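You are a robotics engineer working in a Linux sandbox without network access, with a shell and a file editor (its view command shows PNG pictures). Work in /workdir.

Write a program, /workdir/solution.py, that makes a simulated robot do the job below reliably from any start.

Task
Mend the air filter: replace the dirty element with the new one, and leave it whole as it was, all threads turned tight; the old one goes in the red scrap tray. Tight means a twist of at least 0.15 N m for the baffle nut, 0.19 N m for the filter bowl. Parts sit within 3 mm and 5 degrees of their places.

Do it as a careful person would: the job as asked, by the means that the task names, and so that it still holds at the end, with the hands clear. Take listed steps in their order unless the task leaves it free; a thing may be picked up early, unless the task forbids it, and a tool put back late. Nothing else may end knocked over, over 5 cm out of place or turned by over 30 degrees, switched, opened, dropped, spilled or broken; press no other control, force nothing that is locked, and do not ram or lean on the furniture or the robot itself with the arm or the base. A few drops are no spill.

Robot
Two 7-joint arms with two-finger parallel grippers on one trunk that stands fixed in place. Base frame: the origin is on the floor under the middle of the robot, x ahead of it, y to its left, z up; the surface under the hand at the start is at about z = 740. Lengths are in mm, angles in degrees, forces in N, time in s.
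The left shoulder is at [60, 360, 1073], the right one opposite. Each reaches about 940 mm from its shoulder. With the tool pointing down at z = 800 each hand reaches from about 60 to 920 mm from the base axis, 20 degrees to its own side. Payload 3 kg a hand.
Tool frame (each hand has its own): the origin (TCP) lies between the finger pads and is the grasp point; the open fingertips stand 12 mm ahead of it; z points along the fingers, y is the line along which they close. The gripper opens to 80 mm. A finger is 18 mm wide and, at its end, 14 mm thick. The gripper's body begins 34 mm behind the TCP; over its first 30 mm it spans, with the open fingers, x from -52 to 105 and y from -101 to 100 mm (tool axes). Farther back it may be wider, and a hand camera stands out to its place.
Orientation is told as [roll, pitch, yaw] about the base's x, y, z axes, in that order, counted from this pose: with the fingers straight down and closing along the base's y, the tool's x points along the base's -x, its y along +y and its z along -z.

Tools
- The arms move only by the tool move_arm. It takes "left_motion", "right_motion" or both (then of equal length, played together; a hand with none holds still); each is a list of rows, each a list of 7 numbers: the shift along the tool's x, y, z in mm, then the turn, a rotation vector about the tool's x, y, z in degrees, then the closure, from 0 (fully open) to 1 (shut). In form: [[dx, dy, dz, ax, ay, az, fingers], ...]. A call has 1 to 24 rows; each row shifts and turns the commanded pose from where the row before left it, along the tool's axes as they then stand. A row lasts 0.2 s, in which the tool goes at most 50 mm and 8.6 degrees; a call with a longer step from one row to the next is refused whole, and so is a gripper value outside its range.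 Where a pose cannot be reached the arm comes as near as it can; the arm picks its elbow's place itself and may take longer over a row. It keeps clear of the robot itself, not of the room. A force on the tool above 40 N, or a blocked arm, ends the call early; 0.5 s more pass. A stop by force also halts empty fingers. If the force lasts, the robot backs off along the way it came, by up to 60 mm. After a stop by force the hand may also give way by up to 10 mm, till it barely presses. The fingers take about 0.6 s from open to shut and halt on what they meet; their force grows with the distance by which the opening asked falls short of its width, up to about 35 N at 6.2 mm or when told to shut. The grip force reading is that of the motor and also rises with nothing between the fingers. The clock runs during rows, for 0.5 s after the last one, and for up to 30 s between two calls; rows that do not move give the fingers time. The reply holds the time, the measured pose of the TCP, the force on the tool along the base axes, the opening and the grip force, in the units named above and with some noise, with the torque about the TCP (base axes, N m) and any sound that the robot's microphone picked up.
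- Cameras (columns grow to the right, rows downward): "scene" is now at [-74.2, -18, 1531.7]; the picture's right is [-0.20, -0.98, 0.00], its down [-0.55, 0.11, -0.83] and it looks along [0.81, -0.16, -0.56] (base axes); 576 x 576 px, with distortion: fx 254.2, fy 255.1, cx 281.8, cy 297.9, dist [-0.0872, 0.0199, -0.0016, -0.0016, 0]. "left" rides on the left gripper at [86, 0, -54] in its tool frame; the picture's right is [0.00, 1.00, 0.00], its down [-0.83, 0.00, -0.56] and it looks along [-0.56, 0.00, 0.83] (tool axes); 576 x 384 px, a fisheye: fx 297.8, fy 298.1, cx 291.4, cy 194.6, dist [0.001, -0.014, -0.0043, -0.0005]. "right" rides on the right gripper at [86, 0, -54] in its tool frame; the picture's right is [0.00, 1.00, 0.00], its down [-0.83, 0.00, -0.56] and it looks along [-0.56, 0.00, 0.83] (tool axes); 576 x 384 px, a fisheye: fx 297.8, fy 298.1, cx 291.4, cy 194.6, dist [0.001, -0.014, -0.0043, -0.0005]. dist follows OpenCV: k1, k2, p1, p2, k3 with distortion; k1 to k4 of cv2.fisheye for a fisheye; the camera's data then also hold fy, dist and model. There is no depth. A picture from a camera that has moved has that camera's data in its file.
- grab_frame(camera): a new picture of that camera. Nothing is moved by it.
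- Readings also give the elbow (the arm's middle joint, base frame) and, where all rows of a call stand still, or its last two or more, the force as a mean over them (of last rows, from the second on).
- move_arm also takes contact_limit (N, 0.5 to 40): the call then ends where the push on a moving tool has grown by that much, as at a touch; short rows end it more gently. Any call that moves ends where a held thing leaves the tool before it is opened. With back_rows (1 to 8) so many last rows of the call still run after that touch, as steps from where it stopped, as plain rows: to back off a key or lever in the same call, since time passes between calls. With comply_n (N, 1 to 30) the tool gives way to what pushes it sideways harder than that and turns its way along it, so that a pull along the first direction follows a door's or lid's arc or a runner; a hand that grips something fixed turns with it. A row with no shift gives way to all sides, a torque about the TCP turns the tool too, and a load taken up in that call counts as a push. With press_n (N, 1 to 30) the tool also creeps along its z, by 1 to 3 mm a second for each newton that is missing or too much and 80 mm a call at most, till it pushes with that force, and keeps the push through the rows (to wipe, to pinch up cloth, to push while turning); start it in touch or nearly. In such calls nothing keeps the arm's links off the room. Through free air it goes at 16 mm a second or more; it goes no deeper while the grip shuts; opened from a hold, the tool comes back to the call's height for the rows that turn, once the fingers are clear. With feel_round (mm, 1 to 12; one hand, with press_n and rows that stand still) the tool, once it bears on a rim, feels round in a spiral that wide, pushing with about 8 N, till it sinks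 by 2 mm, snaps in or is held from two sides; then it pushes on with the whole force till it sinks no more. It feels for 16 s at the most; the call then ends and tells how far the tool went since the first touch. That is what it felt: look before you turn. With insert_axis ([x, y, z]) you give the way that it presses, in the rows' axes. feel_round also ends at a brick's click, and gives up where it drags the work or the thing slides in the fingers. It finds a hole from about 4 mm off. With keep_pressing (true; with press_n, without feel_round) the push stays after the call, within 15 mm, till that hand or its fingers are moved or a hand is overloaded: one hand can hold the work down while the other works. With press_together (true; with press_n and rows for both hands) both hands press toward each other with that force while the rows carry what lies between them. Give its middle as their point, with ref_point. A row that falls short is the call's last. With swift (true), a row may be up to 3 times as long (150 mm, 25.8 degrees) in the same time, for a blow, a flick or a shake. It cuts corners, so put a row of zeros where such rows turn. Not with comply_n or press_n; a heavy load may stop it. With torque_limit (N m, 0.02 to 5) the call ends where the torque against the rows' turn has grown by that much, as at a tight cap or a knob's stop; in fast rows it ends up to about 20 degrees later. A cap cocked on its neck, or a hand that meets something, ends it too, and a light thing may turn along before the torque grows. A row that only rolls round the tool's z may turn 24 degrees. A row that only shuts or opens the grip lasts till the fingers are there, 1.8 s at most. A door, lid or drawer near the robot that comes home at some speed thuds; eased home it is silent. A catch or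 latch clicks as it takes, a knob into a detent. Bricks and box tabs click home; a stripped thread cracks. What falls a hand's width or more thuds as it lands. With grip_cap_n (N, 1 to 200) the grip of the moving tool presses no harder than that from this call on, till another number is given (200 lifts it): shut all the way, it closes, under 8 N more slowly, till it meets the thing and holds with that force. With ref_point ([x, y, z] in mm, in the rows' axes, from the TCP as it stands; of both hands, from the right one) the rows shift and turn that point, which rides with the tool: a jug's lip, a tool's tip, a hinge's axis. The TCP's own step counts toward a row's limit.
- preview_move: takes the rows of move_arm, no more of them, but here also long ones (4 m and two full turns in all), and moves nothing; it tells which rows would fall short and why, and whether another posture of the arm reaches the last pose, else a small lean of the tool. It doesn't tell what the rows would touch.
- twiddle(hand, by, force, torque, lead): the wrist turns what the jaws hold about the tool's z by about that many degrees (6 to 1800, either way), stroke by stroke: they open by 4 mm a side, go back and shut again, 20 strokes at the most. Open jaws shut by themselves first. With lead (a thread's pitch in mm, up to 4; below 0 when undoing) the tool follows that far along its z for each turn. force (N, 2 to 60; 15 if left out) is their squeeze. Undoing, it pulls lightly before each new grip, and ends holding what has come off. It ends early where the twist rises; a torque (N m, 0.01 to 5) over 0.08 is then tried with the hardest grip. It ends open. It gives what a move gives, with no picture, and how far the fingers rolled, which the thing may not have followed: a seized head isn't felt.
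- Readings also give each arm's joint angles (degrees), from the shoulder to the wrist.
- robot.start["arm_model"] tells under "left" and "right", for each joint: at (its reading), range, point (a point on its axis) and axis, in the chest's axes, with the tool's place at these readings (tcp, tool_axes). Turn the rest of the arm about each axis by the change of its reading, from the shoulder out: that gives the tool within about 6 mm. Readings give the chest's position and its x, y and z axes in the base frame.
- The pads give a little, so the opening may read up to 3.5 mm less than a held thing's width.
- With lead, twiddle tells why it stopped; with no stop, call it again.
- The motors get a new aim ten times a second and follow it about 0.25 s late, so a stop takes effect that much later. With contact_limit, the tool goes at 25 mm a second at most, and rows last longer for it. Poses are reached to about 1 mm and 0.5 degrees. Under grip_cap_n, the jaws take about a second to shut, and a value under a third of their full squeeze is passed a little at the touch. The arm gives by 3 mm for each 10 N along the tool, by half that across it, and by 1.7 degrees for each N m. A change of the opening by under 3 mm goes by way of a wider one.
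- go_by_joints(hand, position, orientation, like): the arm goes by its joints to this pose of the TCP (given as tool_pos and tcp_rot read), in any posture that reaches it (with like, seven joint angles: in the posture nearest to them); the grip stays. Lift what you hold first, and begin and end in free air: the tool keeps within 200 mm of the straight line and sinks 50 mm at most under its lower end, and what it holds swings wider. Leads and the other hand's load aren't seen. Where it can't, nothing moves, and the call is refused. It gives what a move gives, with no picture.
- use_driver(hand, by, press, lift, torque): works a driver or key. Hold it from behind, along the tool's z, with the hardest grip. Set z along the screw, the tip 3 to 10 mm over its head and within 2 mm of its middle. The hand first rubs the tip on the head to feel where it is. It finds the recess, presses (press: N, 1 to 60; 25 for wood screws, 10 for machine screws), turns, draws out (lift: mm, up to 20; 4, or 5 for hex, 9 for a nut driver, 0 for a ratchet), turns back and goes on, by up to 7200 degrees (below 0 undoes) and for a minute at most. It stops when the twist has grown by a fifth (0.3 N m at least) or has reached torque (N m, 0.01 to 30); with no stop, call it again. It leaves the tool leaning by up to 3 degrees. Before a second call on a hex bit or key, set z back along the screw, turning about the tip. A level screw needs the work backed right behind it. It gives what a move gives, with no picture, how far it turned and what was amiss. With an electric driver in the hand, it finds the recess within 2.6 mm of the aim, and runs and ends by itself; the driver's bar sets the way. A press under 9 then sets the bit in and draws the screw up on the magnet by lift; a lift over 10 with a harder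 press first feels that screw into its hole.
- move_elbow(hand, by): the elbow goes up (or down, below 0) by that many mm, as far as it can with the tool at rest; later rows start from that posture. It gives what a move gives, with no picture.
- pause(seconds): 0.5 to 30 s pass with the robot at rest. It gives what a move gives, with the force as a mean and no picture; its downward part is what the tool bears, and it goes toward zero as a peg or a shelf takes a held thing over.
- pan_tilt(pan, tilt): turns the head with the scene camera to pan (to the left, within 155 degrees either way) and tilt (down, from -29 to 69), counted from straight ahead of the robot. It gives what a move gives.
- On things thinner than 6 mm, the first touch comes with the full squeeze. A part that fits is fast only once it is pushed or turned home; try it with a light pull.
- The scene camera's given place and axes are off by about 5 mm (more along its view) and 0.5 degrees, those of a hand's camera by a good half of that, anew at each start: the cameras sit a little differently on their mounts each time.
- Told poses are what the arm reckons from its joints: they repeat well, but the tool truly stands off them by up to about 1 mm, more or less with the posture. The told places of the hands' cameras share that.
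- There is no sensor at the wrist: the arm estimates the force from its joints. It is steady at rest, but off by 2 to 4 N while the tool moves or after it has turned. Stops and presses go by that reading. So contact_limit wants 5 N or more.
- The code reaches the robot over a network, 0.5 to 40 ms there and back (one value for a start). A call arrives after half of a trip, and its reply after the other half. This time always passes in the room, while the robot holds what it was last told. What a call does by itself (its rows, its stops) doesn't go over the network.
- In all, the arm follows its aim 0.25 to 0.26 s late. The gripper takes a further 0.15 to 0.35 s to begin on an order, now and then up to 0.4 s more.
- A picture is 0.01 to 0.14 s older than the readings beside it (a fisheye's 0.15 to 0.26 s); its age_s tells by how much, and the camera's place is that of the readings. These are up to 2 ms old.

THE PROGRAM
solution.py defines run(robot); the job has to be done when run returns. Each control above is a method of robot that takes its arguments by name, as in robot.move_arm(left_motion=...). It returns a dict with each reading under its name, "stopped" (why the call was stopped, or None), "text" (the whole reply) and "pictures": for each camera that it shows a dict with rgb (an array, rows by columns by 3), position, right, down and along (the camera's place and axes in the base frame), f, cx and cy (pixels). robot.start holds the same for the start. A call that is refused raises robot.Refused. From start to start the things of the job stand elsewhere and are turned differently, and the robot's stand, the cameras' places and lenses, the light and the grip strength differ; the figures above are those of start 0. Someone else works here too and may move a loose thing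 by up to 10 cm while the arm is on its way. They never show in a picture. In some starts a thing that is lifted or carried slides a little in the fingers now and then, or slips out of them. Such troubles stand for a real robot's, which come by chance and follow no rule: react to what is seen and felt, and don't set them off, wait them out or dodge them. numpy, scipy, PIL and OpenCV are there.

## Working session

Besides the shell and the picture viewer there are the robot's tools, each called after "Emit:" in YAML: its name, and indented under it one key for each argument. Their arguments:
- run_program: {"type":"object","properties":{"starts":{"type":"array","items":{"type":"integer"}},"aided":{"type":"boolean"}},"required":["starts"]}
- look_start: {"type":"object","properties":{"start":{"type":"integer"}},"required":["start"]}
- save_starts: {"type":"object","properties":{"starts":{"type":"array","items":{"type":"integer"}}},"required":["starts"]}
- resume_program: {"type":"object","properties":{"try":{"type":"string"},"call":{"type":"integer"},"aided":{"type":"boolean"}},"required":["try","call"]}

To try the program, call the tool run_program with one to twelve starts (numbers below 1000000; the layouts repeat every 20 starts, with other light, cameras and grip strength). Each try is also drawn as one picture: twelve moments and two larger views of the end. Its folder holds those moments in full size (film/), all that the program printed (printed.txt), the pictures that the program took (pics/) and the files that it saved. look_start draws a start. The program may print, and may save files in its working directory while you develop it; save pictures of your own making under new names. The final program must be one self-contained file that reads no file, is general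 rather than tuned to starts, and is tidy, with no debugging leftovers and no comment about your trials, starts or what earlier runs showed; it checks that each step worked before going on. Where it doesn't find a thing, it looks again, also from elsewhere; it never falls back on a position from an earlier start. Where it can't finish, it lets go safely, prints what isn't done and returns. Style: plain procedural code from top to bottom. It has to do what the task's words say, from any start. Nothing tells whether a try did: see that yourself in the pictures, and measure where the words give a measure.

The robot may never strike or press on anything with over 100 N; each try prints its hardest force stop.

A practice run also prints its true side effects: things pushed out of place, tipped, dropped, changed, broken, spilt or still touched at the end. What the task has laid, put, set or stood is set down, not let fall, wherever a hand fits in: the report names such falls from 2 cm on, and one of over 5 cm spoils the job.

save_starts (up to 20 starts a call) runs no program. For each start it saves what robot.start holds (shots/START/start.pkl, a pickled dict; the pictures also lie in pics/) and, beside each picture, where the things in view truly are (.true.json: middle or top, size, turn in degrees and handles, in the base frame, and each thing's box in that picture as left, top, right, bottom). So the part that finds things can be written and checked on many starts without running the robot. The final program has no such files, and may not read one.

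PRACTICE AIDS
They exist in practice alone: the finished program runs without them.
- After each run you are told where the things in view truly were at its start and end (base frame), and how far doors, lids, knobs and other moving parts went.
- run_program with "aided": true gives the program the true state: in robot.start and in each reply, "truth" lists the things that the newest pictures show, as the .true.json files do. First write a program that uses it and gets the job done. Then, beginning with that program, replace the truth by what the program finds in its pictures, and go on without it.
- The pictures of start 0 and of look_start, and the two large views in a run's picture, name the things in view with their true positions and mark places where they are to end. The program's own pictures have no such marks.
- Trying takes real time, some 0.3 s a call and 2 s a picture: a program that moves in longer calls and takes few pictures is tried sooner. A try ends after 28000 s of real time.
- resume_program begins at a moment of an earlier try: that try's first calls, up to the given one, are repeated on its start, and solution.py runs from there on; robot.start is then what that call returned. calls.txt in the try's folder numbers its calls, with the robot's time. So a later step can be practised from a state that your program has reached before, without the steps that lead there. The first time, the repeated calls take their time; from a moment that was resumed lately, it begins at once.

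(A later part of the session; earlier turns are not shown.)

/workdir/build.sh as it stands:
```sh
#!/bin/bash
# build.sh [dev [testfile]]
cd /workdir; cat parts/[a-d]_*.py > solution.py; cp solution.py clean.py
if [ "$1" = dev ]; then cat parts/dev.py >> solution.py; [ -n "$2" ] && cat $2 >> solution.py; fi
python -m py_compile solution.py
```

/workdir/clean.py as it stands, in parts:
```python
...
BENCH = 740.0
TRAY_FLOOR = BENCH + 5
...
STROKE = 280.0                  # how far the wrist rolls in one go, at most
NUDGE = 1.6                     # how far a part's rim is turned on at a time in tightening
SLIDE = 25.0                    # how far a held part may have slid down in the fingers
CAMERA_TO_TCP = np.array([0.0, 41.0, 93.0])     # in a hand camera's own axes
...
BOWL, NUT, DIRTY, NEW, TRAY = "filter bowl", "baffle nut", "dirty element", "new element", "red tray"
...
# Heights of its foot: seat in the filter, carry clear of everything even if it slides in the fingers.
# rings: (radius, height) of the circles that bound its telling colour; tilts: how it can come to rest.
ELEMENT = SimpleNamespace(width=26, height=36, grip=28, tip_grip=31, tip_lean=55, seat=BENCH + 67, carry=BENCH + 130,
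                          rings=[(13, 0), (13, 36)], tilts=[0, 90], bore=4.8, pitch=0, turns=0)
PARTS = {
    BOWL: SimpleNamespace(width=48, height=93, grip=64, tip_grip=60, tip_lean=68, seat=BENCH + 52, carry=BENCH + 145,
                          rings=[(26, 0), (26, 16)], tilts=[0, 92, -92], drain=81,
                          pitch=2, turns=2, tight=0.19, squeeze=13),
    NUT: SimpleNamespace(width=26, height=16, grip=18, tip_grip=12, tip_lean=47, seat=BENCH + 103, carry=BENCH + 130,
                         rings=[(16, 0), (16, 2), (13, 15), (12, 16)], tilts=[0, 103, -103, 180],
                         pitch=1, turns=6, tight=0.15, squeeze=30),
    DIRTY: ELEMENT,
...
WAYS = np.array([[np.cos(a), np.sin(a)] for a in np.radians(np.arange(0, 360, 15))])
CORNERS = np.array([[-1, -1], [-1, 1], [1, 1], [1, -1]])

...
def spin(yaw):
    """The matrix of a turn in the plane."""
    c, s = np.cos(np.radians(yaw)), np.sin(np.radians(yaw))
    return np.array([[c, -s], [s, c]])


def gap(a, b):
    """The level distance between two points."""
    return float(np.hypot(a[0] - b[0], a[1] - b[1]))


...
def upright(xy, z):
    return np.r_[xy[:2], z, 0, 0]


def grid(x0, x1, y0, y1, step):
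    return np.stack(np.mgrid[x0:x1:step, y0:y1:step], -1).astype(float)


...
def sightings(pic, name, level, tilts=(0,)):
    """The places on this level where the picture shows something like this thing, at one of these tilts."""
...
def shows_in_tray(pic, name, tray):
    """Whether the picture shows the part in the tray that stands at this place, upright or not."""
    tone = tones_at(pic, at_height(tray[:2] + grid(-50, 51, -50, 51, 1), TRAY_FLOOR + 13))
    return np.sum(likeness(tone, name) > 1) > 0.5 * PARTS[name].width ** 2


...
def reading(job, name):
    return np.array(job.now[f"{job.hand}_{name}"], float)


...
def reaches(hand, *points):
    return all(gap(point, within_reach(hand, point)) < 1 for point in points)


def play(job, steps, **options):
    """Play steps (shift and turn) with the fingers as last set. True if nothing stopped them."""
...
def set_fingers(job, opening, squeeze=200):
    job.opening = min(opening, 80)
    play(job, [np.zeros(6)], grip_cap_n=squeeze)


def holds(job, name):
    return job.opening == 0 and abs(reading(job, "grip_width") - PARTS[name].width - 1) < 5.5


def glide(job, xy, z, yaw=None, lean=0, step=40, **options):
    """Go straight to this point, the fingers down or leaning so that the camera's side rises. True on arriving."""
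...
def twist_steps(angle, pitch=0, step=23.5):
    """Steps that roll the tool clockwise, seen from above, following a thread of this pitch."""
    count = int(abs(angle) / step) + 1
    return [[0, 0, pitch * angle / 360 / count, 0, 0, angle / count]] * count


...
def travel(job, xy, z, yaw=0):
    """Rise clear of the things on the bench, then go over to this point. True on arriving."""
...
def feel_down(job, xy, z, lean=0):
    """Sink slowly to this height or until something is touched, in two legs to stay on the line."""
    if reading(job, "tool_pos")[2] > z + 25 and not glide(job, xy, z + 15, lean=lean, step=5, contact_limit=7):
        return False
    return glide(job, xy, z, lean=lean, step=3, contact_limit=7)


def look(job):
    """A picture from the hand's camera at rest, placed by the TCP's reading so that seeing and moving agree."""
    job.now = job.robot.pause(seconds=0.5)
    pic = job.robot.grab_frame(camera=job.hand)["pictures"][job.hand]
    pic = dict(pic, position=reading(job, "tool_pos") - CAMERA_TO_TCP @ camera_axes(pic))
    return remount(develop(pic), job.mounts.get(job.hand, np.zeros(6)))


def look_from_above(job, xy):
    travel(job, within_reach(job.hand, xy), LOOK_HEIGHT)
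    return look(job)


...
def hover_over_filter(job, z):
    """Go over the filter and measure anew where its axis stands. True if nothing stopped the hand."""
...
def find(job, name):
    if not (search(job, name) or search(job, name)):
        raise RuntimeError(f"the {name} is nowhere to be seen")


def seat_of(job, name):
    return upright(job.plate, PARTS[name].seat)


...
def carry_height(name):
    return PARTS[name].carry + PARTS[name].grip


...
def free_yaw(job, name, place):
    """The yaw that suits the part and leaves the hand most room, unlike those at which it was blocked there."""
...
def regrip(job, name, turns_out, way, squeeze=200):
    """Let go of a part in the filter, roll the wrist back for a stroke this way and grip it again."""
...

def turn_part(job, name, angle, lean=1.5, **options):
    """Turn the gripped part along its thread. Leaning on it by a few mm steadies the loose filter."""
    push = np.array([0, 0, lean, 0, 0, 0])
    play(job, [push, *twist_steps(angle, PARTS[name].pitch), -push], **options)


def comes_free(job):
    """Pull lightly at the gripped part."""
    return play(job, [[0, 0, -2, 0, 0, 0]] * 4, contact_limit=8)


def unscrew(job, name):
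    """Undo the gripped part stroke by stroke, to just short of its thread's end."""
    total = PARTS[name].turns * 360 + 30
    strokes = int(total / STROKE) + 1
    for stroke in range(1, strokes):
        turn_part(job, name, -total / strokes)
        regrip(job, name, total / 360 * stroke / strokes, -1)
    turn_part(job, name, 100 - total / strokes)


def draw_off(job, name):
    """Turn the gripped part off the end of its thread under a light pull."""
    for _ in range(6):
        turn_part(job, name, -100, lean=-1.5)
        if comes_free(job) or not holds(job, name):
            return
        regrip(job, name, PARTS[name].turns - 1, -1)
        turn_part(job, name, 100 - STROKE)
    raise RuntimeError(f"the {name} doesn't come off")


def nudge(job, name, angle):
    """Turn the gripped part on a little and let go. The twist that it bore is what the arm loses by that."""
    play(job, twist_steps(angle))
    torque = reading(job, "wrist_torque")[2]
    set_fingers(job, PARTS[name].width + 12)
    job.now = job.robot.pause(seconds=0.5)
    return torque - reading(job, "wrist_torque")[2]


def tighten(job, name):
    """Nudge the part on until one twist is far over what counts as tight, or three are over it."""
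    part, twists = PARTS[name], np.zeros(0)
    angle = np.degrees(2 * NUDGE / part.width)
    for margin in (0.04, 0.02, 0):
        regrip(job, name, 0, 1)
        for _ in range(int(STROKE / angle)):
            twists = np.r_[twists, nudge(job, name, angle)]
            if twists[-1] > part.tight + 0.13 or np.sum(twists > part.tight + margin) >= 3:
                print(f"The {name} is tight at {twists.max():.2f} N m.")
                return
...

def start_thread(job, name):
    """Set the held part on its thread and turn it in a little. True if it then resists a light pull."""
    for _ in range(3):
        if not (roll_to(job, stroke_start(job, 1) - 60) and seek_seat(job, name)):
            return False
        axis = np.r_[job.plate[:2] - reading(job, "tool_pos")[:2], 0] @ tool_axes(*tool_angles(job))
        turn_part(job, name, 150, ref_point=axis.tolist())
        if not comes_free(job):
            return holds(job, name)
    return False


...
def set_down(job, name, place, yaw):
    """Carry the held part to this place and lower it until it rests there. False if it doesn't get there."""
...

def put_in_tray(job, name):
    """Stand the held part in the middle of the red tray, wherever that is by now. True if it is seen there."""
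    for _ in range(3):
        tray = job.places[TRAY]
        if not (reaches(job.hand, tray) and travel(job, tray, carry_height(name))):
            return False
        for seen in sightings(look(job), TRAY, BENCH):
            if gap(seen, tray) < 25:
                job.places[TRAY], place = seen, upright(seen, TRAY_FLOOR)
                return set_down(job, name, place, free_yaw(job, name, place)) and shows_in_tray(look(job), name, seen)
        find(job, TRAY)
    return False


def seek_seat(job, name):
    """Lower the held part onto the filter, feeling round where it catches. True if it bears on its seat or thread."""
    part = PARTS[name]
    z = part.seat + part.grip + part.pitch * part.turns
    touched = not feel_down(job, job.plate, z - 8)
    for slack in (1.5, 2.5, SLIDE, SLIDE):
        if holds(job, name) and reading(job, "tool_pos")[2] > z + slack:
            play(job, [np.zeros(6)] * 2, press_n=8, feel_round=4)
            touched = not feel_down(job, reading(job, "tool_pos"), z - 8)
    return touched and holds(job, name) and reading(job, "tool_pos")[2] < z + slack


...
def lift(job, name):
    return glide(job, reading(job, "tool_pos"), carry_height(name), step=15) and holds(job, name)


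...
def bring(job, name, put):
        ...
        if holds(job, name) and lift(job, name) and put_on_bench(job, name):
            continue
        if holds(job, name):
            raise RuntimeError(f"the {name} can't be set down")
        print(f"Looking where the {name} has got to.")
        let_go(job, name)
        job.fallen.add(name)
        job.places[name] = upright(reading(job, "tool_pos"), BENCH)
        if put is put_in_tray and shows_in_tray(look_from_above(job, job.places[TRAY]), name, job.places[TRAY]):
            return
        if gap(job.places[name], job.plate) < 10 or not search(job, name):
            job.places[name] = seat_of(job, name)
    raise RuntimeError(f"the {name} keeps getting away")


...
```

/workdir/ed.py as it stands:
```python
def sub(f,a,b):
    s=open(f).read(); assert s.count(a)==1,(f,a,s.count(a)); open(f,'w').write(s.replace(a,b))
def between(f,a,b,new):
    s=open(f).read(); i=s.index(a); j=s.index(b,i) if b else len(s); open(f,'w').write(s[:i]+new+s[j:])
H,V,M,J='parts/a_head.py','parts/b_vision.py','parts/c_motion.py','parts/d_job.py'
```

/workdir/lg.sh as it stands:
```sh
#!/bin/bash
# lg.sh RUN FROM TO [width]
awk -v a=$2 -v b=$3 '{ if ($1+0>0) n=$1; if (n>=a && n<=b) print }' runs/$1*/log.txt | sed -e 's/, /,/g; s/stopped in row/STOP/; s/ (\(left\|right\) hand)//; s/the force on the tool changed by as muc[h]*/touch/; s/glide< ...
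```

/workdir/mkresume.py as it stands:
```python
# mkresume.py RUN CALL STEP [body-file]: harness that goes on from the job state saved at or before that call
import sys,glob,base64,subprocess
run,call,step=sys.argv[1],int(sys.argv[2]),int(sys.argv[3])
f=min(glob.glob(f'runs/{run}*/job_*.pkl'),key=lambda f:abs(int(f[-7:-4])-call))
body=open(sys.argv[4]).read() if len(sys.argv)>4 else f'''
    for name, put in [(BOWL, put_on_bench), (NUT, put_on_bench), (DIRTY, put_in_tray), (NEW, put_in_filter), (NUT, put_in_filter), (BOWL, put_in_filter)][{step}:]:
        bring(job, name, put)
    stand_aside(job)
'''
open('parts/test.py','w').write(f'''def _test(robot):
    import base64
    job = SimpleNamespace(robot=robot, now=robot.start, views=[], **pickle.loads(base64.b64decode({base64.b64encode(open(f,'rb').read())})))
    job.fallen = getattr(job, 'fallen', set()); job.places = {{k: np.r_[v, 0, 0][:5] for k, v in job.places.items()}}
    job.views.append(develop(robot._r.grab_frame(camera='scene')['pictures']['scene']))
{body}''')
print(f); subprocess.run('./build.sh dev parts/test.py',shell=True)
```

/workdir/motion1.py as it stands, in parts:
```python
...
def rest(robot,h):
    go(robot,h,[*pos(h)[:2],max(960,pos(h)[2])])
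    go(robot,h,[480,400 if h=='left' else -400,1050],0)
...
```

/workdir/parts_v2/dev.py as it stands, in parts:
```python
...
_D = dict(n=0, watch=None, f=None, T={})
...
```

```bash
cd /workdir && python - <<'E'
from ed import *
sub(H,'''NUDGE = 1.6                     # how far a part's rim is turned on at a time in tightening
''','')
sub(H,'tight=0.19, squeeze=13)','tight=0.19, squeeze=13, nudge=2)')
sub(H,'tight=0.15, squeeze=30)','tight=0.15, squeeze=30, nudge=7)')
sub(H,'''tilts: how it can come to rest.
''','''tilts: how it can come to rest.
# A thread is run down with a grip of squeeze (N), then nudged on by so many degrees until it is tight (N m).
''')
sub(H,'''CORNERS =''','''STILL = np.zeros(6)
CORNERS =''')
between(J,'def unscrew(','def start_thread(','''def unscrew(job, name):
    """Undo the gripped part stroke by stroke, to just short of its thread's end."""
    total = PARTS[name].turns * 360 - 25
    strokes = int(total / STROKE) + 1
    for stroke in range(1, strokes + 1):
        turn_part(job, name, -total / strokes)
        regrip(job, name, total / 360 * stroke / strokes, -1)


def draw_off(job, name):
    """Turn the gripped part back little by little under a light pull, until it rises off its thread."""
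    part = PARTS[name]
    for _ in range(20):
        z = reading(job, "tool_pos")[2]
        play(job, [[0, 0, -3, 0, 0, 0], STILL, STILL, STILL])
        for _ in range(6):
            if reading(job, "tool_pos")[2] < z + 1.5:
                play(job, [*twist_steps(-15, part.pitch), STILL, STILL])
        if reading(job, "tool_pos")[2] > z + 1.5 and comes_free(job) or not holds(job, name):
            return
        regrip(job, name, part.turns - 0.3, -1)
    raise RuntimeError(f"the {name} doesn't come off")


def nudge(job, name):
    """Turn the gripped part on a little and let go. The twist that it bore is what the arm loses by that."""
    play(job, twist_steps(PARTS[name].nudge))
    torque = reading(job, "wrist_torque")[2]
    set_fingers(job, PARTS[name].width + 12)
    job.now = job.robot.pause(seconds=0.5)
    return torque - reading(job, "wrist_torque")[2]


def tighten(job, name):
    """Nudge the part on until it is tight in the mean of eight noisy readings, or twice far tighter than that."""
    part, twists = PARTS[name], np.zeros(8)
    for margin in (0.03, 0.015, 0):
        regrip(job, name, 0, 1)
        for _ in range(int(STROKE / part.nudge)):
            twists = np.r_[twists[1:], nudge(job, name)]
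            if twists.all() and twists.mean() > part.tight + margin or np.sum(twists > part.tight + 0.27) > 1:
                print(f"The {name} is tight, at about {twists[-4:].mean():.2f} N m.")
                return
            set_fingers(job, 0)
    raise RuntimeError(f"the {name} doesn't get tight")


''')
between(J,'def turn_part(','def comes_free(','''def turn_part(job, name, angle, **options):
    """Turn the gripped part along its thread, leaning on it a little to steady the loose filter."""
    push = np.array([0, 0, 1.5, 0, 0, 0])
    play(job, [push, *twist_steps(angle, PARTS[name].pitch), -push], **options)


''')
sub(J,'play(job, [np.zeros(6)] * 2, press_n','play(job, [STILL, STILL], press_n')
sub(M,'play(job, [np.zeros(6)], grip','play(job, [STILL], grip')
E
./build.sh dev; ./lg.sh 032_start49 108 130 200; ./lg.sh 032_start49 149 153 200; ./lg.sh 032_start49 186 194 200;  grep -n "40 N\|force on the tool" runs/032_start49/log.txt | grep -v changed | cut -c1-260; ./lg.sh 032_start35 186 196 250
```

```text
108 173.0 r feel_down<set_down [463.1,-190.0,768.4] [-0.3,0.0,-0.9] F [1.8,-1.0,-0.3] Tz -0.18 w 0.0 j7 44.4 ('baf',469,-190,748,55,0) (603,-90,-90) ['STOP 8: the force on the tool passed its limit ']
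109 173.9 r fing<let_go [462.9,-190.1,768.3] [-0.3,0.0,-0.9] F [1.0,-0.3,0.8] Tz -0.17 w 52.4 j7 44.5 ('baf',469,-190,748,55,0) (603,-90,-90) 
110 175.8 r let_go [462.0,-189.7,914.7] [-0.3,0.0,-0.9] F [1.7,0.3,-0.1] Tz -0.12 w 52.4 j7 21.8 ('baf',469,-190,748,55,0) (603,-90,-90) 
111 177.1 r travel<lfa [442.8,-145.3,1030.3] [0.2,0.1,0.0] F [1.2,-0.2,-1.1] Tz -0.05 w 52.4 j7 20.1 ('baf',469,-190,748,55,0) (603,-90,-90) 
113 pic look<lfa<search [602.3 -89.8   0.1] [ 462.  -189.7  740.     0.     0. ]
114 179.3 r travel<lfa [441.7,-234.8,1029.6] [0.4,0.1,0.1] F [0.9,0.4,0.5] Tz -0.19 w 52.4 j7 8.2 ('baf',469,-190,748,55,0) (603,-90,-90) 
116 pic look<lfa<search [602.3 -89.8   0.1] [ 462.  -189.7  740.     0.     0. ]
117 182.8 r travel<gob [468.7,-190.4,915.9] [0.0,0.1,-0.1] F [1.1,-0.7,0.8] Tz -0.16 w 56.4 j7 20.8 ('baf',469,-190,748,55,0) (603,-90,-90) 
119 pic look<gob [602.3 -89.8   0.1] [ 468.6 -190.4  740.     0.   143.9]
   MOVED baffle nut [469.0,-190.0,748.0] [436.0,-184.0,748.0]
120 185.6 r gob [468.2,-190.2,801.1] [-0.2,0.0,0.0] F [0.2,0.2,1.1] Tz -0.09 w 56.4 j7 38.7 ('baf',436,-184,748,56,1) (603,-90,-90) 
   MOVED baffle nut [436.0,-184.0,748.0] [413.0,-179.0,748.0]
122 pic look<gob [602.3 -89.8   0.1] [ 468.6 -190.4  740.     0.   143.9]
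123 190.2 r fing<let_go [468.5,-190.9,801.2] [-0.2,-0.1,-0.1] F [0.7,0.1,1.1] Tz -0.12 w 52.4 j7 38.7 ('baf',413,-179,748,58,0) (603,-90,-90) 
124 191.7 r let_go [468.2,-190.5,915.3] [0.0,0.2,-0.1] F [1.5,-0.6,-0.5] Tz -0.15 w 52.4 j7 20.6 ('baf',413,-179,748,58,0) (603,-90,-90) 
125 193.0 r travel<lfa [449.2,-145.1,1029.5] [0.0,0.0,-0.1] F [1.0,-1.5,0.0] Tz -0.16 w 52.4 j7 19.6 ('baf',413,-179,748,58,0) (603,-90,-90) 
127 pic look<lfa<search<find [602.3 -89.8   0.1] [ 468.6 -190.4  740.     0.   143.9]
128 195.2 r travel<lfa [448.1,-235.4,1030.7] [0.2,0.0,-0.1] F [1.0,0.7,0.3] Tz -0.14 w 52.4 j7 8.1 ('baf',413,-179,748,58,0) (603,-90,-90) 
130 pic look<lfa<search<find [602.3 -89.8   0.1] [ 468.6 -190.4  740.     0.   143.9]
149 225.3 r set_down<put_on_bench [461.8,-190.0,802.6] [0.2,-0.1,-0.1] F [-0.6,0.7,1.5] Tz -0.16 w 24.8 j7 42.7 ('baf',463,-190,789,58,3) (603,-90,-90) 
150 227.6 r feel_down<set_down [462.5,-189.7,768.0] [0.1,-0.1,-0.1] F [-0.9,-0.2,2.9] Tz 0.36 w 0.0 j7 49.3 ('baf',467,-189,748,58,0) (603,-90,-90) 
151 228.4 r feel_down<set_down [462.3,-189.7,768.1] [0.1,0.0,-0.2] F [-0.5,0.6,0.4] Tz 0.01 w 0.0 j7 49.2 ('baf',467,-189,748,58,0) (603,-90,-90) ['STOP 2: the held thing left the tool; the comma']
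152 229.5 r fing<let_go [462.3,-189.6,768.3] [0.1,0.0,-0.1] F [-0.8,-0.5,0.2] Tz -0.04 w 52.1 j7 49.2 ('baf',467,-189,748,58,0) (603,-90,-90) 
153 231.2 r let_go [462.3,-190.3,915.0] [0.2,-0.1,-0.1] F [-0.4,-0.4,-0.2] Tz -0.24 w 52.1 j7 19.0 ('baf',467,-189,748,58,0) (603,-90,-90) 
187 pic look<put_in_tray [602.5 -89.5   0.1] [600. -90. 807.   0.   0.]
188 275.9 r travel<set_down [595.6,-334.1,897.5] [0.1,-0.3,0.1] F [-0.4,0.8,-0.9] Tz -0.05 w 0.0 j7 14.5 ('dir',595,-335,763,-87,0) (603,-90,-90) ['STOP 1: the held thing left the tool; the comma']
189 277.0 r fing<let_go [595.5,-334.2,897.6] [0.1,-0.3,0.1] F [-0.4,0.7,-1.3] Tz 0.01 w 51.6 j7 14.5 ('dir',595,-335,763,-87,0) (603,-90,-90) 
190 277.7 r let_go [595.4,-334.6,914.4] [0.2,0.2,0.1] F [-0.8,1.2,-2.4] Tz -0.05 w 51.6 j7 12.5 ('dir',595,-335,763,-87,0) (603,-90,-90) 
191 278.8 r travel<lfa [597.4,-330.6,1029.8] [-0.1,-0.2,0.1] F [0.4,1.0,-3.5] Tz -0.06 w 51.6 j7 3.7 ('dir',595,-335,763,-87,0) (603,-90,-90) 
193 pic look<lfa [602.5 -89.5   0.1] [ 595.4 -334.6  740.     0.     0. ]
194 281.8 r travel<stand_aside [399.8,-489.5,1030.8] [0.1,-0.4,0.2] F [0.0,1.3,-1.8] Tz 0.1 w 51.6 j7 -32.1 ('new',726,193,758,107,0)  
98:108 173.0 r glide<feel_down<set_down [463.1, -190.0, 768.4] [-0.3, 0.0, -0.9] F [1.8, -1.0, -0.3] Tz -0.18 w 0.0 j7 44.4 ('baf', 469, -190, 748, 55, 0) (603, -90, -90) ['stopped in row 8 (right hand): the force on the tool passed its limit ']
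186 pic look<hover<pif [602.7 -90.   -0.5] [363.3 -29.4 740.    0.   97.6]
187 267.6 r roll_to<start_thread<screw_on [603.1,-90.1,889.3] [-0.5,0.2,163.9] F [2.8,-2.6,1.6] Tz 0.56 w 24.8 j7 -109.8 ('baf',602,-90,875,-137,2) (603,-90,-90) 
188 268.9 r feel_down<seek_seat [603.1,-89.0,874.0] [0.0,0.3,164.2] F [-1.0,-0.8,0.9] Tz 0.03 w 24.8 j7 -109.2 ('baf',602,-89,860,-137,2) (603,-90,-90) 
189 270.0 r feel_down<seek_seat [603.5,-90.0,871.7] [0.0,-0.2,164.2] F [2.0,1.2,-0.6] Tz -0.06 w 24.8 j7 -109.6 ('baf',603,-90,857,-138,0) (603,-90,-90) ['STOP 3: touch']
190 275.4 r seek_seat<start_thread<screw_on [603.5,-90.0,871.6] [0.0,0.0,164.2] F [1.7,1.1,-0.5] Tz -0.04 w 24.8 j7 -109.6 ('baf',603,-90,857,-138,0) (603,-90,-90) ['the right tool went since the first touch: [0.0,0.0,-0.1]','STOP 2: it sank and bear
191 276.5 r feel_down<seek_seat [603.5,-90.0,871.6] [0.0,0.0,164.2] F [0.6,0.8,0.4] Tz 0.02 w 24.8 j7 -109.6 ('baf',603,-90,857,-138,0) (603,-90,-90) ['STOP 3: touch']
192 282.5 r seek_seat<start_thread<screw_on [603.4,-90.1,871.5] [-0.3,0.2,164.3] F [0.4,1.5,1.0] Tz -0.03 w 24.8 j7 -109.8 ('baf',603,-90,857,-138,0) (603,-90,-90) ['the right tool went since the first touch: [-0.1,-0.1,-0.1]','STOP 2: it sank and be
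193 283.6 r feel_down<seek_seat [603.4,-90.1,871.5] [-0.3,0.2,164.3] F [-0.1,0.2,0.7] Tz 0.06 w 24.8 j7 -109.8 ('baf',603,-90,857,-138,0) (603,-90,-90) ['STOP 3: touch']
194 285.9 r turn_part<start_thread<screw_on [602.1,-90.2,870.7] [-0.1,-0.3,14.4] F [-2.5,1.9,0.6] Tz -0.48 w 24.8 j7 25.8 ('baf',603,-90,857,72,0) (603,-90,-90) 
195 287.1 r comes_free<start_thread<screw_on [602.1,-90.2,870.7] [-0.1,-0.3,14.5] F [0.8,0.0,0.5] Tz -0.05 w 24.8 j7 25.7 ('baf',603,-90,857,72,0) (603,-90,-90) ['STOP 4: touch']
196 288.2 r fing<regrip<screw_on [602.1,-90.2,870.7] [-0.1,-0.3,14.5] F [0.0,0.2,-0.8] Tz -0.07 w 41.9 j7 25.6 ('baf',603,-90,857,72,0) (603,-90,-90) 
```

```bash
cd /workdir && python - <<'E'
from ed import *
sub(H,'height=16, grip=18,','height=16, grip=17,')
sub(V,'grid(-50, 51, -50, 51, 1), TRAY_FLOOR','grid(-50, 51, -60, 61, 1) @ spin(tray[4]).T, TRAY_FLOOR')
between(J,'def put_in_tray(','def seek_seat(','''def put_in_tray(job, name):
    """Stand the held part in the middle of the red tray, wherever that is by now. True if it is seen there."""
    for _ in range(3):
        tray = job.places[TRAY]
        if not (reaches(job.hand, tray) and travel(job, tray, carry_height(name))):
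            return False
        for seen in sightings(look(job), TRAY, BENCH):
            if gap(seen, tray) < 25:
                job.places[TRAY], place = seen, upright(seen, TRAY_FLOOR)
                return set_down(job, name, place, free_yaw(job, name, place)) and is_in_tray(job, name)
        find(job, TRAY)
    return False


''')
sub(J,'def seat_of(','''def is_in_tray(job, name):
    find(job, TRAY)
    return any(shows_in_tray(pic, name, job.places[TRAY]) for pic in job.views[-2:])


def seat_of(''')
sub(J,'shows_in_tray(look_from_above(job, job.places[TRAY]), name, job.places[TRAY]):','is_in_tray(job, name):')
E
cat > body.txt <<'E'
    name = BOWL
    def state():
        t, h = _D['T'][name], _D['T']['filter head']
        return f"[{np.subtract(t['centre'], h['centre']).astype(int)} t{t['tilt']} r{round((t['yaw'] - h['yaw'] + 180) % 360 - 180)} h{int(h['yaw'])} {reading(job, 'tool_pos')[2]} T{reading(job, 'wrist_torque')[2]}]"
    job.opening = 0; play(job, [STILL])
    for lean in (4, 7, 11):
        spot = upright(job.plate[:2] + [-160, -60], BENCH)
        set_down(job, name, spot, 0)
        job.opening = 78
        glide(job, spot, 870, lean=lean); feel_down(job, spot, 804, lean=lean); set_fingers(job, 0)
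        glide(job, spot, 830, lean=lean, step=5); lift(job, name); out = [state()]
        hover_over_filter(job, carry_height(name))
        ok = start_thread(job, name); out += [ok, state()]
        if ok:
            regrip(job, name, 1.6, 1, 13); turn_part(job, name, 200); out.append(state())
            regrip(job, name, 1, -1); turn_part(job, name, -270); regrip(job, name, 1.8, -1); out.append(state())
            draw_off(job, name); out.append(state())
        lift(job, name)
        print(lean, *out)
E
python mkresume.py 032_start20 232 2 body.txt
```

```text
runs/032_start20/job_233.pkl
```

Emit:
resume_program:
  try: "032_start20"
  call: 232
  aided: true

```text
start 20: the program crashed; ended at 620 s after 135 calls; force stops 0; side effects: af bowl is still touched; picture: runs/037_start20/film.png
truly, at the start (base frame, mm): new element middle [623.0, 138.0, 758.0], turned -90.0 degrees; baffle nut middle [653.0, -40.0, 851.0], turned -90.0 degrees; filter bowl middle [653.0, -40.0, 839.0], turned -90.0 degrees; dirty element middle [653.0, -40.0, 825.0], turned -90.0 degrees; red scrap tray top [626.0, -281.0, 745.0], turned -70.0 degrees; red scrap tray middle [626.0, -281.0, 752.0], turned -70.0 degrees; filter head middle [653.0, -40.0, 795.0], turned -90.0 degrees; white spares tray middle [632.0, 248.0, 747.0], turned -87.0 degrees; orange t-shirt middle [652.0, 491.0, 780.0], its own corners (two of the hem, then the upper outer ends) [[696.0, 432.0, 745.0], [648.0, 468.0, 745.0], [659.0, 590.0, 745.0], [735.0, 452.0, 745.0]], the middle of its top edge [645.0, 516.0, 801.0], 17% lying open; blue t-shirt middle [652.0, -569.0, 780.0], its own corners (two of the hem, then the upper outer ends) [[696.0, -628.0, 745.0], [648.0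, -592.0, 745.0], [659.0, -470.0, 745.0], [735.0, -608.0, 745.0]], the middle of its top edge [645.0, -544.0, 801.0], 17% lying open
truly, at the end (base frame, mm): new element middle [651.0, -41.0, 825.0], turned -87.0 degrees; baffle nut middle [650.0, -40.0, 851.0], turned -45.0 degrees; filter bowl middle [655.0, -42.0, 849.0], turned 132.0 degrees; dirty element middle [624.0, -281.0, 763.0], turned -89.0 degrees; red scrap tray top [626.0, -281.0, 745.0], turned -70.0 degrees; filter head middle [650.0, -40.0, 795.0], turned -87.0 degrees; leaflet middle [888.0, 11.0, 873.0], turned -89.0 degrees; red scrap tray middle [626.0, -281.0, 752.0], turned -70.0 degrees; white spares tray middle [632.0, 248.0, 747.0], turned -87.0 degrees; orange t-shirt middle [652.0, 491.0, 780.0], its own corners (two of the hem, then the upper outer ends) [[696.0, 432.0, 745.0], [648.0, 468.0, 745.0], [659.0, 590.0, 745.0], [735.0, 452.0, 745.0]], the middle of its top edge [645.0, 516.0, 801.0], 17% lying open; shirt basket middle [650.0, 495.0, 765.0], turned -90.0 degrees
4 [[-159  -61  137] t4 r-176 h-89 948.3 T-0.26] True [[ 0  0 47] t0 r-171 h-89 858.4 T-0.02] [[ 0  0 46] t0 r-9 h-89 857.3 T-0.04] [[ 0  0 47] t0 r-100 h-89 859.4 T-0.09] [[ 0  0 59] t0 r-10 h-89 870.8 T0.16]
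7 [[-158  -61  137] t7 r-54 h-89 949.2 T-0.19] True [[ 0  0 47] t0 r-53 h-87 858.9 T-0.05] [[ 0  0 45] t1 r108 h-87 858.1 T-0.37] [[ 0  0 47] t0 r17 h-87 859.9 T-0.11] [[ 1  1 59] t0 r107 h-87 871.6 T0.11]
Traceback (most recent call last):
  File "solution.py", line 949, in run
    (globals().get('_test') or _run)(_Spy(robot))
    ~~~~~~~~~~~~~~~~~~~~~~~~~~~~~~~~^^^^^^^^^^^^^
  File "solution.py", line 967, in _test
    ok = start_thread(job, name); out += [ok, state()]
  File "solution.py", line 680, in start_thread
    turn_part(job, name, 150, ref_point=axis.tolist())
    ~~~~~~~~~^^^^^^^^^^^^^^^^^^^^^^^^^^^^^^^^^^^^^^^^^
  File "solution.py", line 619, in turn_part
    play(job, [push, *twist_steps(angle, PARTS[name].pitch), -push], **options)
    ~~~~^^^^^^^^^^^^^^^^^^^^^^^^^^^^^^^^^^^^^^^^^^^^^^^^^^^^^^^^^^^^^^^^^^^^^^^
  File "solution.py", line 365, in play
    job.now = job.robot.move_arm(**{f"{job.hand}_motion": rows[i:i + 24]}, **options)
              ~~~~~~~~~~~~~~~~~~^^^^^^^^^^^^^^^^^^^^^^^^^^^^^^^^^^^^^^^^^^^^^^^^^^^^^
  File "solution.py", line 929, in call
    r = getattr(s._r, k)(**kw); _D['n'] += 1
Refused: row 2 steps farther than a row can; nothing moved
```

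```bash
cd /workdir && cat parts/a_head.py parts/c_motion.py
```

```text
"""Replace the air filter's element.

The bowl and the baffle nut are unscrewed and stood on the bench, the dirty
element goes into the red tray, the new one onto the stud, and nut and bowl are
screwed tight again. Lengths are in mm, angles in degrees. A thing's place is
the x, y and z of the point under its middle (base frame), then its tilt and,
if it has toppled, the direction from its top to its foot.
"""
from types import SimpleNamespace

import cv2
import numpy as np
from scipy import ndimage
from scipy.optimize import least_squares
from scipy.spatial.transform import Rotation

BENCH = 740.0
TRAY_FLOOR = BENCH + 5
PLATE_UNDERSIDE = BENCH + 3
PLATE_TOP = BENCH + 13
TRAVEL_HEIGHT = BENCH + 175     # an empty hand clears the whole filter
LOOK_HEIGHT = BENCH + 290       # an empty hand clears the leaflet
PLATE_HALF = np.array([55.0, 70.0])
TRAY_HALF = np.array([55.0, 65.0])
TRAY_HEIGHT = 25.0
LEAFLET_BEHIND = 150            # the leaflet stands about so far behind the filter
LEAFLET_HALF = 240

SIDE = {"left": 1, "right": -1}
REACH = 765.0                   # from the shoulder, level, with the tool down
SIDEWAYS = 520.0                # a hand goes no farther to its own side, clear of the walls
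ACROSS = 210.0                  # and no farther to the other side, clear of the idle hand
WRIST_MIDDLE = -45.0            # the middle of the last joint's range
STROKE = 280.0                  # how far the wrist rolls in one go, at most
SLIDE = 25.0                    # how far a held part may have slid down in the fingers
CAMERA_TO_TCP = np.array([0.0, 41.0, 93.0])     # in a hand camera's own axes

# The hand as boxes: the middle's offset ahead, half length, half width, underside's height over the TCP.
HAND_BOXES = [(0, 12, 48, -12), (0, 35, 101, 34), (-60, 45, 35, 34)]

# Where a hand goes to look round, from the filter.
LOOKOUTS = np.array([[-110, 200], [-110, -200], [-230, 0], [20, 330], [20, -330], [0, 0], [-280, 300], [-280, -300]])

BOWL, NUT, DIRTY, NEW, TRAY = "filter bowl", "baffle nut", "dirty element", "new element", "red tray"

# Heights over the part's foot: grip is where it is held, tip_grip where it is held to be stood up.
# Heights of its foot: seat in the filter, carry clear of everything even if it slides in the fingers.
# rings: (radius, height) of the circles that bound its telling colour; tilts: how it can come to rest.
# A thread is run down with a grip of squeeze (N), then nudged on by so many degrees until it is tight (N m).
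ELEMENT = SimpleNamespace(width=26, height=36, grip=28, tip_grip=31, tip_lean=55, seat=BENCH + 67, carry=BENCH + 130,
                          rings=[(13, 0), (13, 36)], tilts=[0, 90], bore=4.8, pitch=0, turns=0)
PARTS = {
    BOWL: SimpleNamespace(width=48, height=93, grip=64, tip_grip=60, tip_lean=68, seat=BENCH + 52, carry=BENCH + 145,
                          rings=[(26, 0), (26, 16)], tilts=[0, 92, -92], drain=81,
                          pitch=2, turns=2, tight=0.19, squeeze=13, nudge=2),
    NUT: SimpleNamespace(width=26, height=16, grip=17, tip_grip=12, tip_lean=47, seat=BENCH + 103, carry=BENCH + 130,
                         rings=[(16, 0), (16, 2), (13, 15), (12, 16)], tilts=[0, 103, -103, 180],
                         pitch=1, turns=6, tight=0.15, squeeze=30, nudge=7),
    DIRTY: ELEMENT,
    NEW: ELEMENT,
}

WAYS = np.array([[np.cos(a), np.sin(a)] for a in np.radians(np.arange(0, 360, 15))])
STILL = np.zeros(6)
CORNERS = np.array([[-1, -1], [-1, 1], [1, 1], [1, -1]])


# ---------------------------------------------------------------- moving the hand in use

def reading(job, name):
    return np.array(job.now[f"{job.hand}_{name}"], float)


def tool_axes(yaw, pitch, roll):
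    return Rotation.from_euler("xyz", [roll, pitch, yaw], degrees=True).as_matrix() @ np.diag([-1.0, 1.0, -1.0])


def tool_angles(job):
    """The tool's yaw, counted on past half a turn as the wrist stands, its pitch and its roll."""
    roll, pitch, yaw = reading(job, "tcp_rot")
    rough = SIDE[job.hand] * reading(job, "joint angles")[6]
    return np.array([rough + (yaw - rough + 180) % 360 - 180, pitch, roll])


def stroke_start(job, way):
    """The yaw from which the wrist can roll a whole stroke clockwise (way 1) or anticlockwise (way -1)."""
    to_middle = SIDE[job.hand] * (WRIST_MIDDLE - reading(job, "joint angles")[6])
    return tool_angles(job)[0] + to_middle + way * STROKE / 2


def shoulder(hand):
    return np.array([60.0, 360.0 * SIDE[hand]])


def within_reach(hand, point):
    """The x and y nearest to this point that the hand reaches safely."""
    xy = np.array([point[0], SIDE[hand] * np.clip(SIDE[hand] * point[1], -ACROSS, SIDEWAYS)])
    return shoulder(hand) + (xy - shoulder(hand)) * min(1, REACH / gap(xy, shoulder(hand)))


def reaches(hand, *points):
    return all(gap(point, within_reach(hand, point)) < 1 for point in points)


def play(job, steps, **options):
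    """Play steps (shift and turn) with the fingers as last set. True if nothing stopped them."""
    rows = [[*map(float, step), 1 - job.opening / 80] for step in steps]
    for i in range(0, len(rows), 24):
        job.now = job.robot.move_arm(**{f"{job.hand}_motion": rows[i:i + 24]}, **options)
        if job.now["stopped"]:
            return False
    return True


def set_fingers(job, opening, squeeze=200):
    job.opening = min(opening, 80)
    play(job, [STILL], grip_cap_n=squeeze)


def holds(job, name):
    return job.opening == 0 and abs(reading(job, "grip_width") - PARTS[name].width - 1) < 5.5


def glide(job, xy, z, yaw=None, lean=0, step=40, **options):
    """Go straight to this point, the fingers down or leaning so that the camera's side rises. True on arriving."""
    start, goal = tool_angles(job), np.r_[xy[:2], z]
    shift = goal - reading(job, "tool_pos")
    turn = np.array([start[0] if yaw is None else yaw, lean, 0]) - start
    count = int(max(np.linalg.norm(shift) / step, np.linalg.norm(turn) / 8)) + 1
    axes = [tool_axes(*(start + turn * i / count)) for i in range(count + 1)]
    steps = [np.r_[a.T @ shift / count, Rotation.from_matrix(a.T @ b).as_rotvec(degrees=True)]
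             for a, b in zip(axes, axes[1:])]
    return play(job, steps, **options) and np.linalg.norm(goal - reading(job, "tool_pos")) < 12


def twist_steps(angle, pitch=0, step=23.5):
    """Steps that roll the tool clockwise, seen from above, following a thread of this pitch."""
    count = int(abs(angle) / step) + 1
    return [[0, 0, pitch * angle / 360 / count, 0, 0, angle / count]] * count


def roll_to(job, yaw):
    return play(job, twist_steps(tool_angles(job)[0] - yaw))


def travel(job, xy, z, yaw=0):
    """Rise clear of the things on the bench, then go over to this point. True on arriving."""
    here, clear = reading(job, "tool_pos"), min(z, TRAVEL_HEIGHT)
    if here[2] < clear - 5 and not glide(job, here, clear, step=25):
        return False
    if abs(tool_angles(job)[0] - yaw) > 70 and not roll_to(job, yaw):
        return False
    return glide(job, xy, z, yaw, step=40 if job.opening else 20)


def feel_down(job, xy, z, lean=0):
    """Sink slowly to this height or until something is touched, in two legs to stay on the line."""
    if reading(job, "tool_pos")[2] > z + 25 and not glide(job, xy, z + 15, lean=lean, step=5, contact_limit=7):
        return False
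    return glide(job, xy, z, lean=lean, step=3, contact_limit=7)


def look(job):
    """A picture from the hand's camera at rest, placed by the TCP's reading so that seeing and moving agree."""
    job.now = job.robot.pause(seconds=0.5)
    pic = job.robot.grab_frame(camera=job.hand)["pictures"][job.hand]
    pic = dict(pic, position=reading(job, "tool_pos") - CAMERA_TO_TCP @ camera_axes(pic))
    return remount(develop(pic), job.mounts.get(job.hand, np.zeros(6)))


def look_from_above(job, xy):
    travel(job, within_reach(job.hand, xy), LOOK_HEIGHT)
    return look(job)


def straighten_arm(job):
    """Take up the posture in which the arm began, with the hand where it is, high over the bench."""
    roll_to(job, 0)
    try:
        job.now = job.robot.go_by_joints(hand=job.hand, position=reading(job, "tool_pos").tolist(),
                                         orientation=[0, 0, 0], like=job.robot.start[f"{job.hand}_joint angles"])
    except job.robot.Refused:
        print("The arm stays in its posture.")


def stand_aside(job):
    travel(job, [400, 490 * SIDE[job.hand]], LOOK_HEIGHT)


def use_hand(job, *points):
    """Go on with a hand that reaches all these points, or else with the one nearer to the first."""
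    able = [hand for hand in SIDE if reaches(hand, *points)]
    if job.hand not in able:
        hand = min(able or SIDE, key=lambda hand: gap(points[0], shoulder(hand)))
        if hand != job.hand:
            stand_aside(job)
            job.hand, job.opening = hand, 80
```

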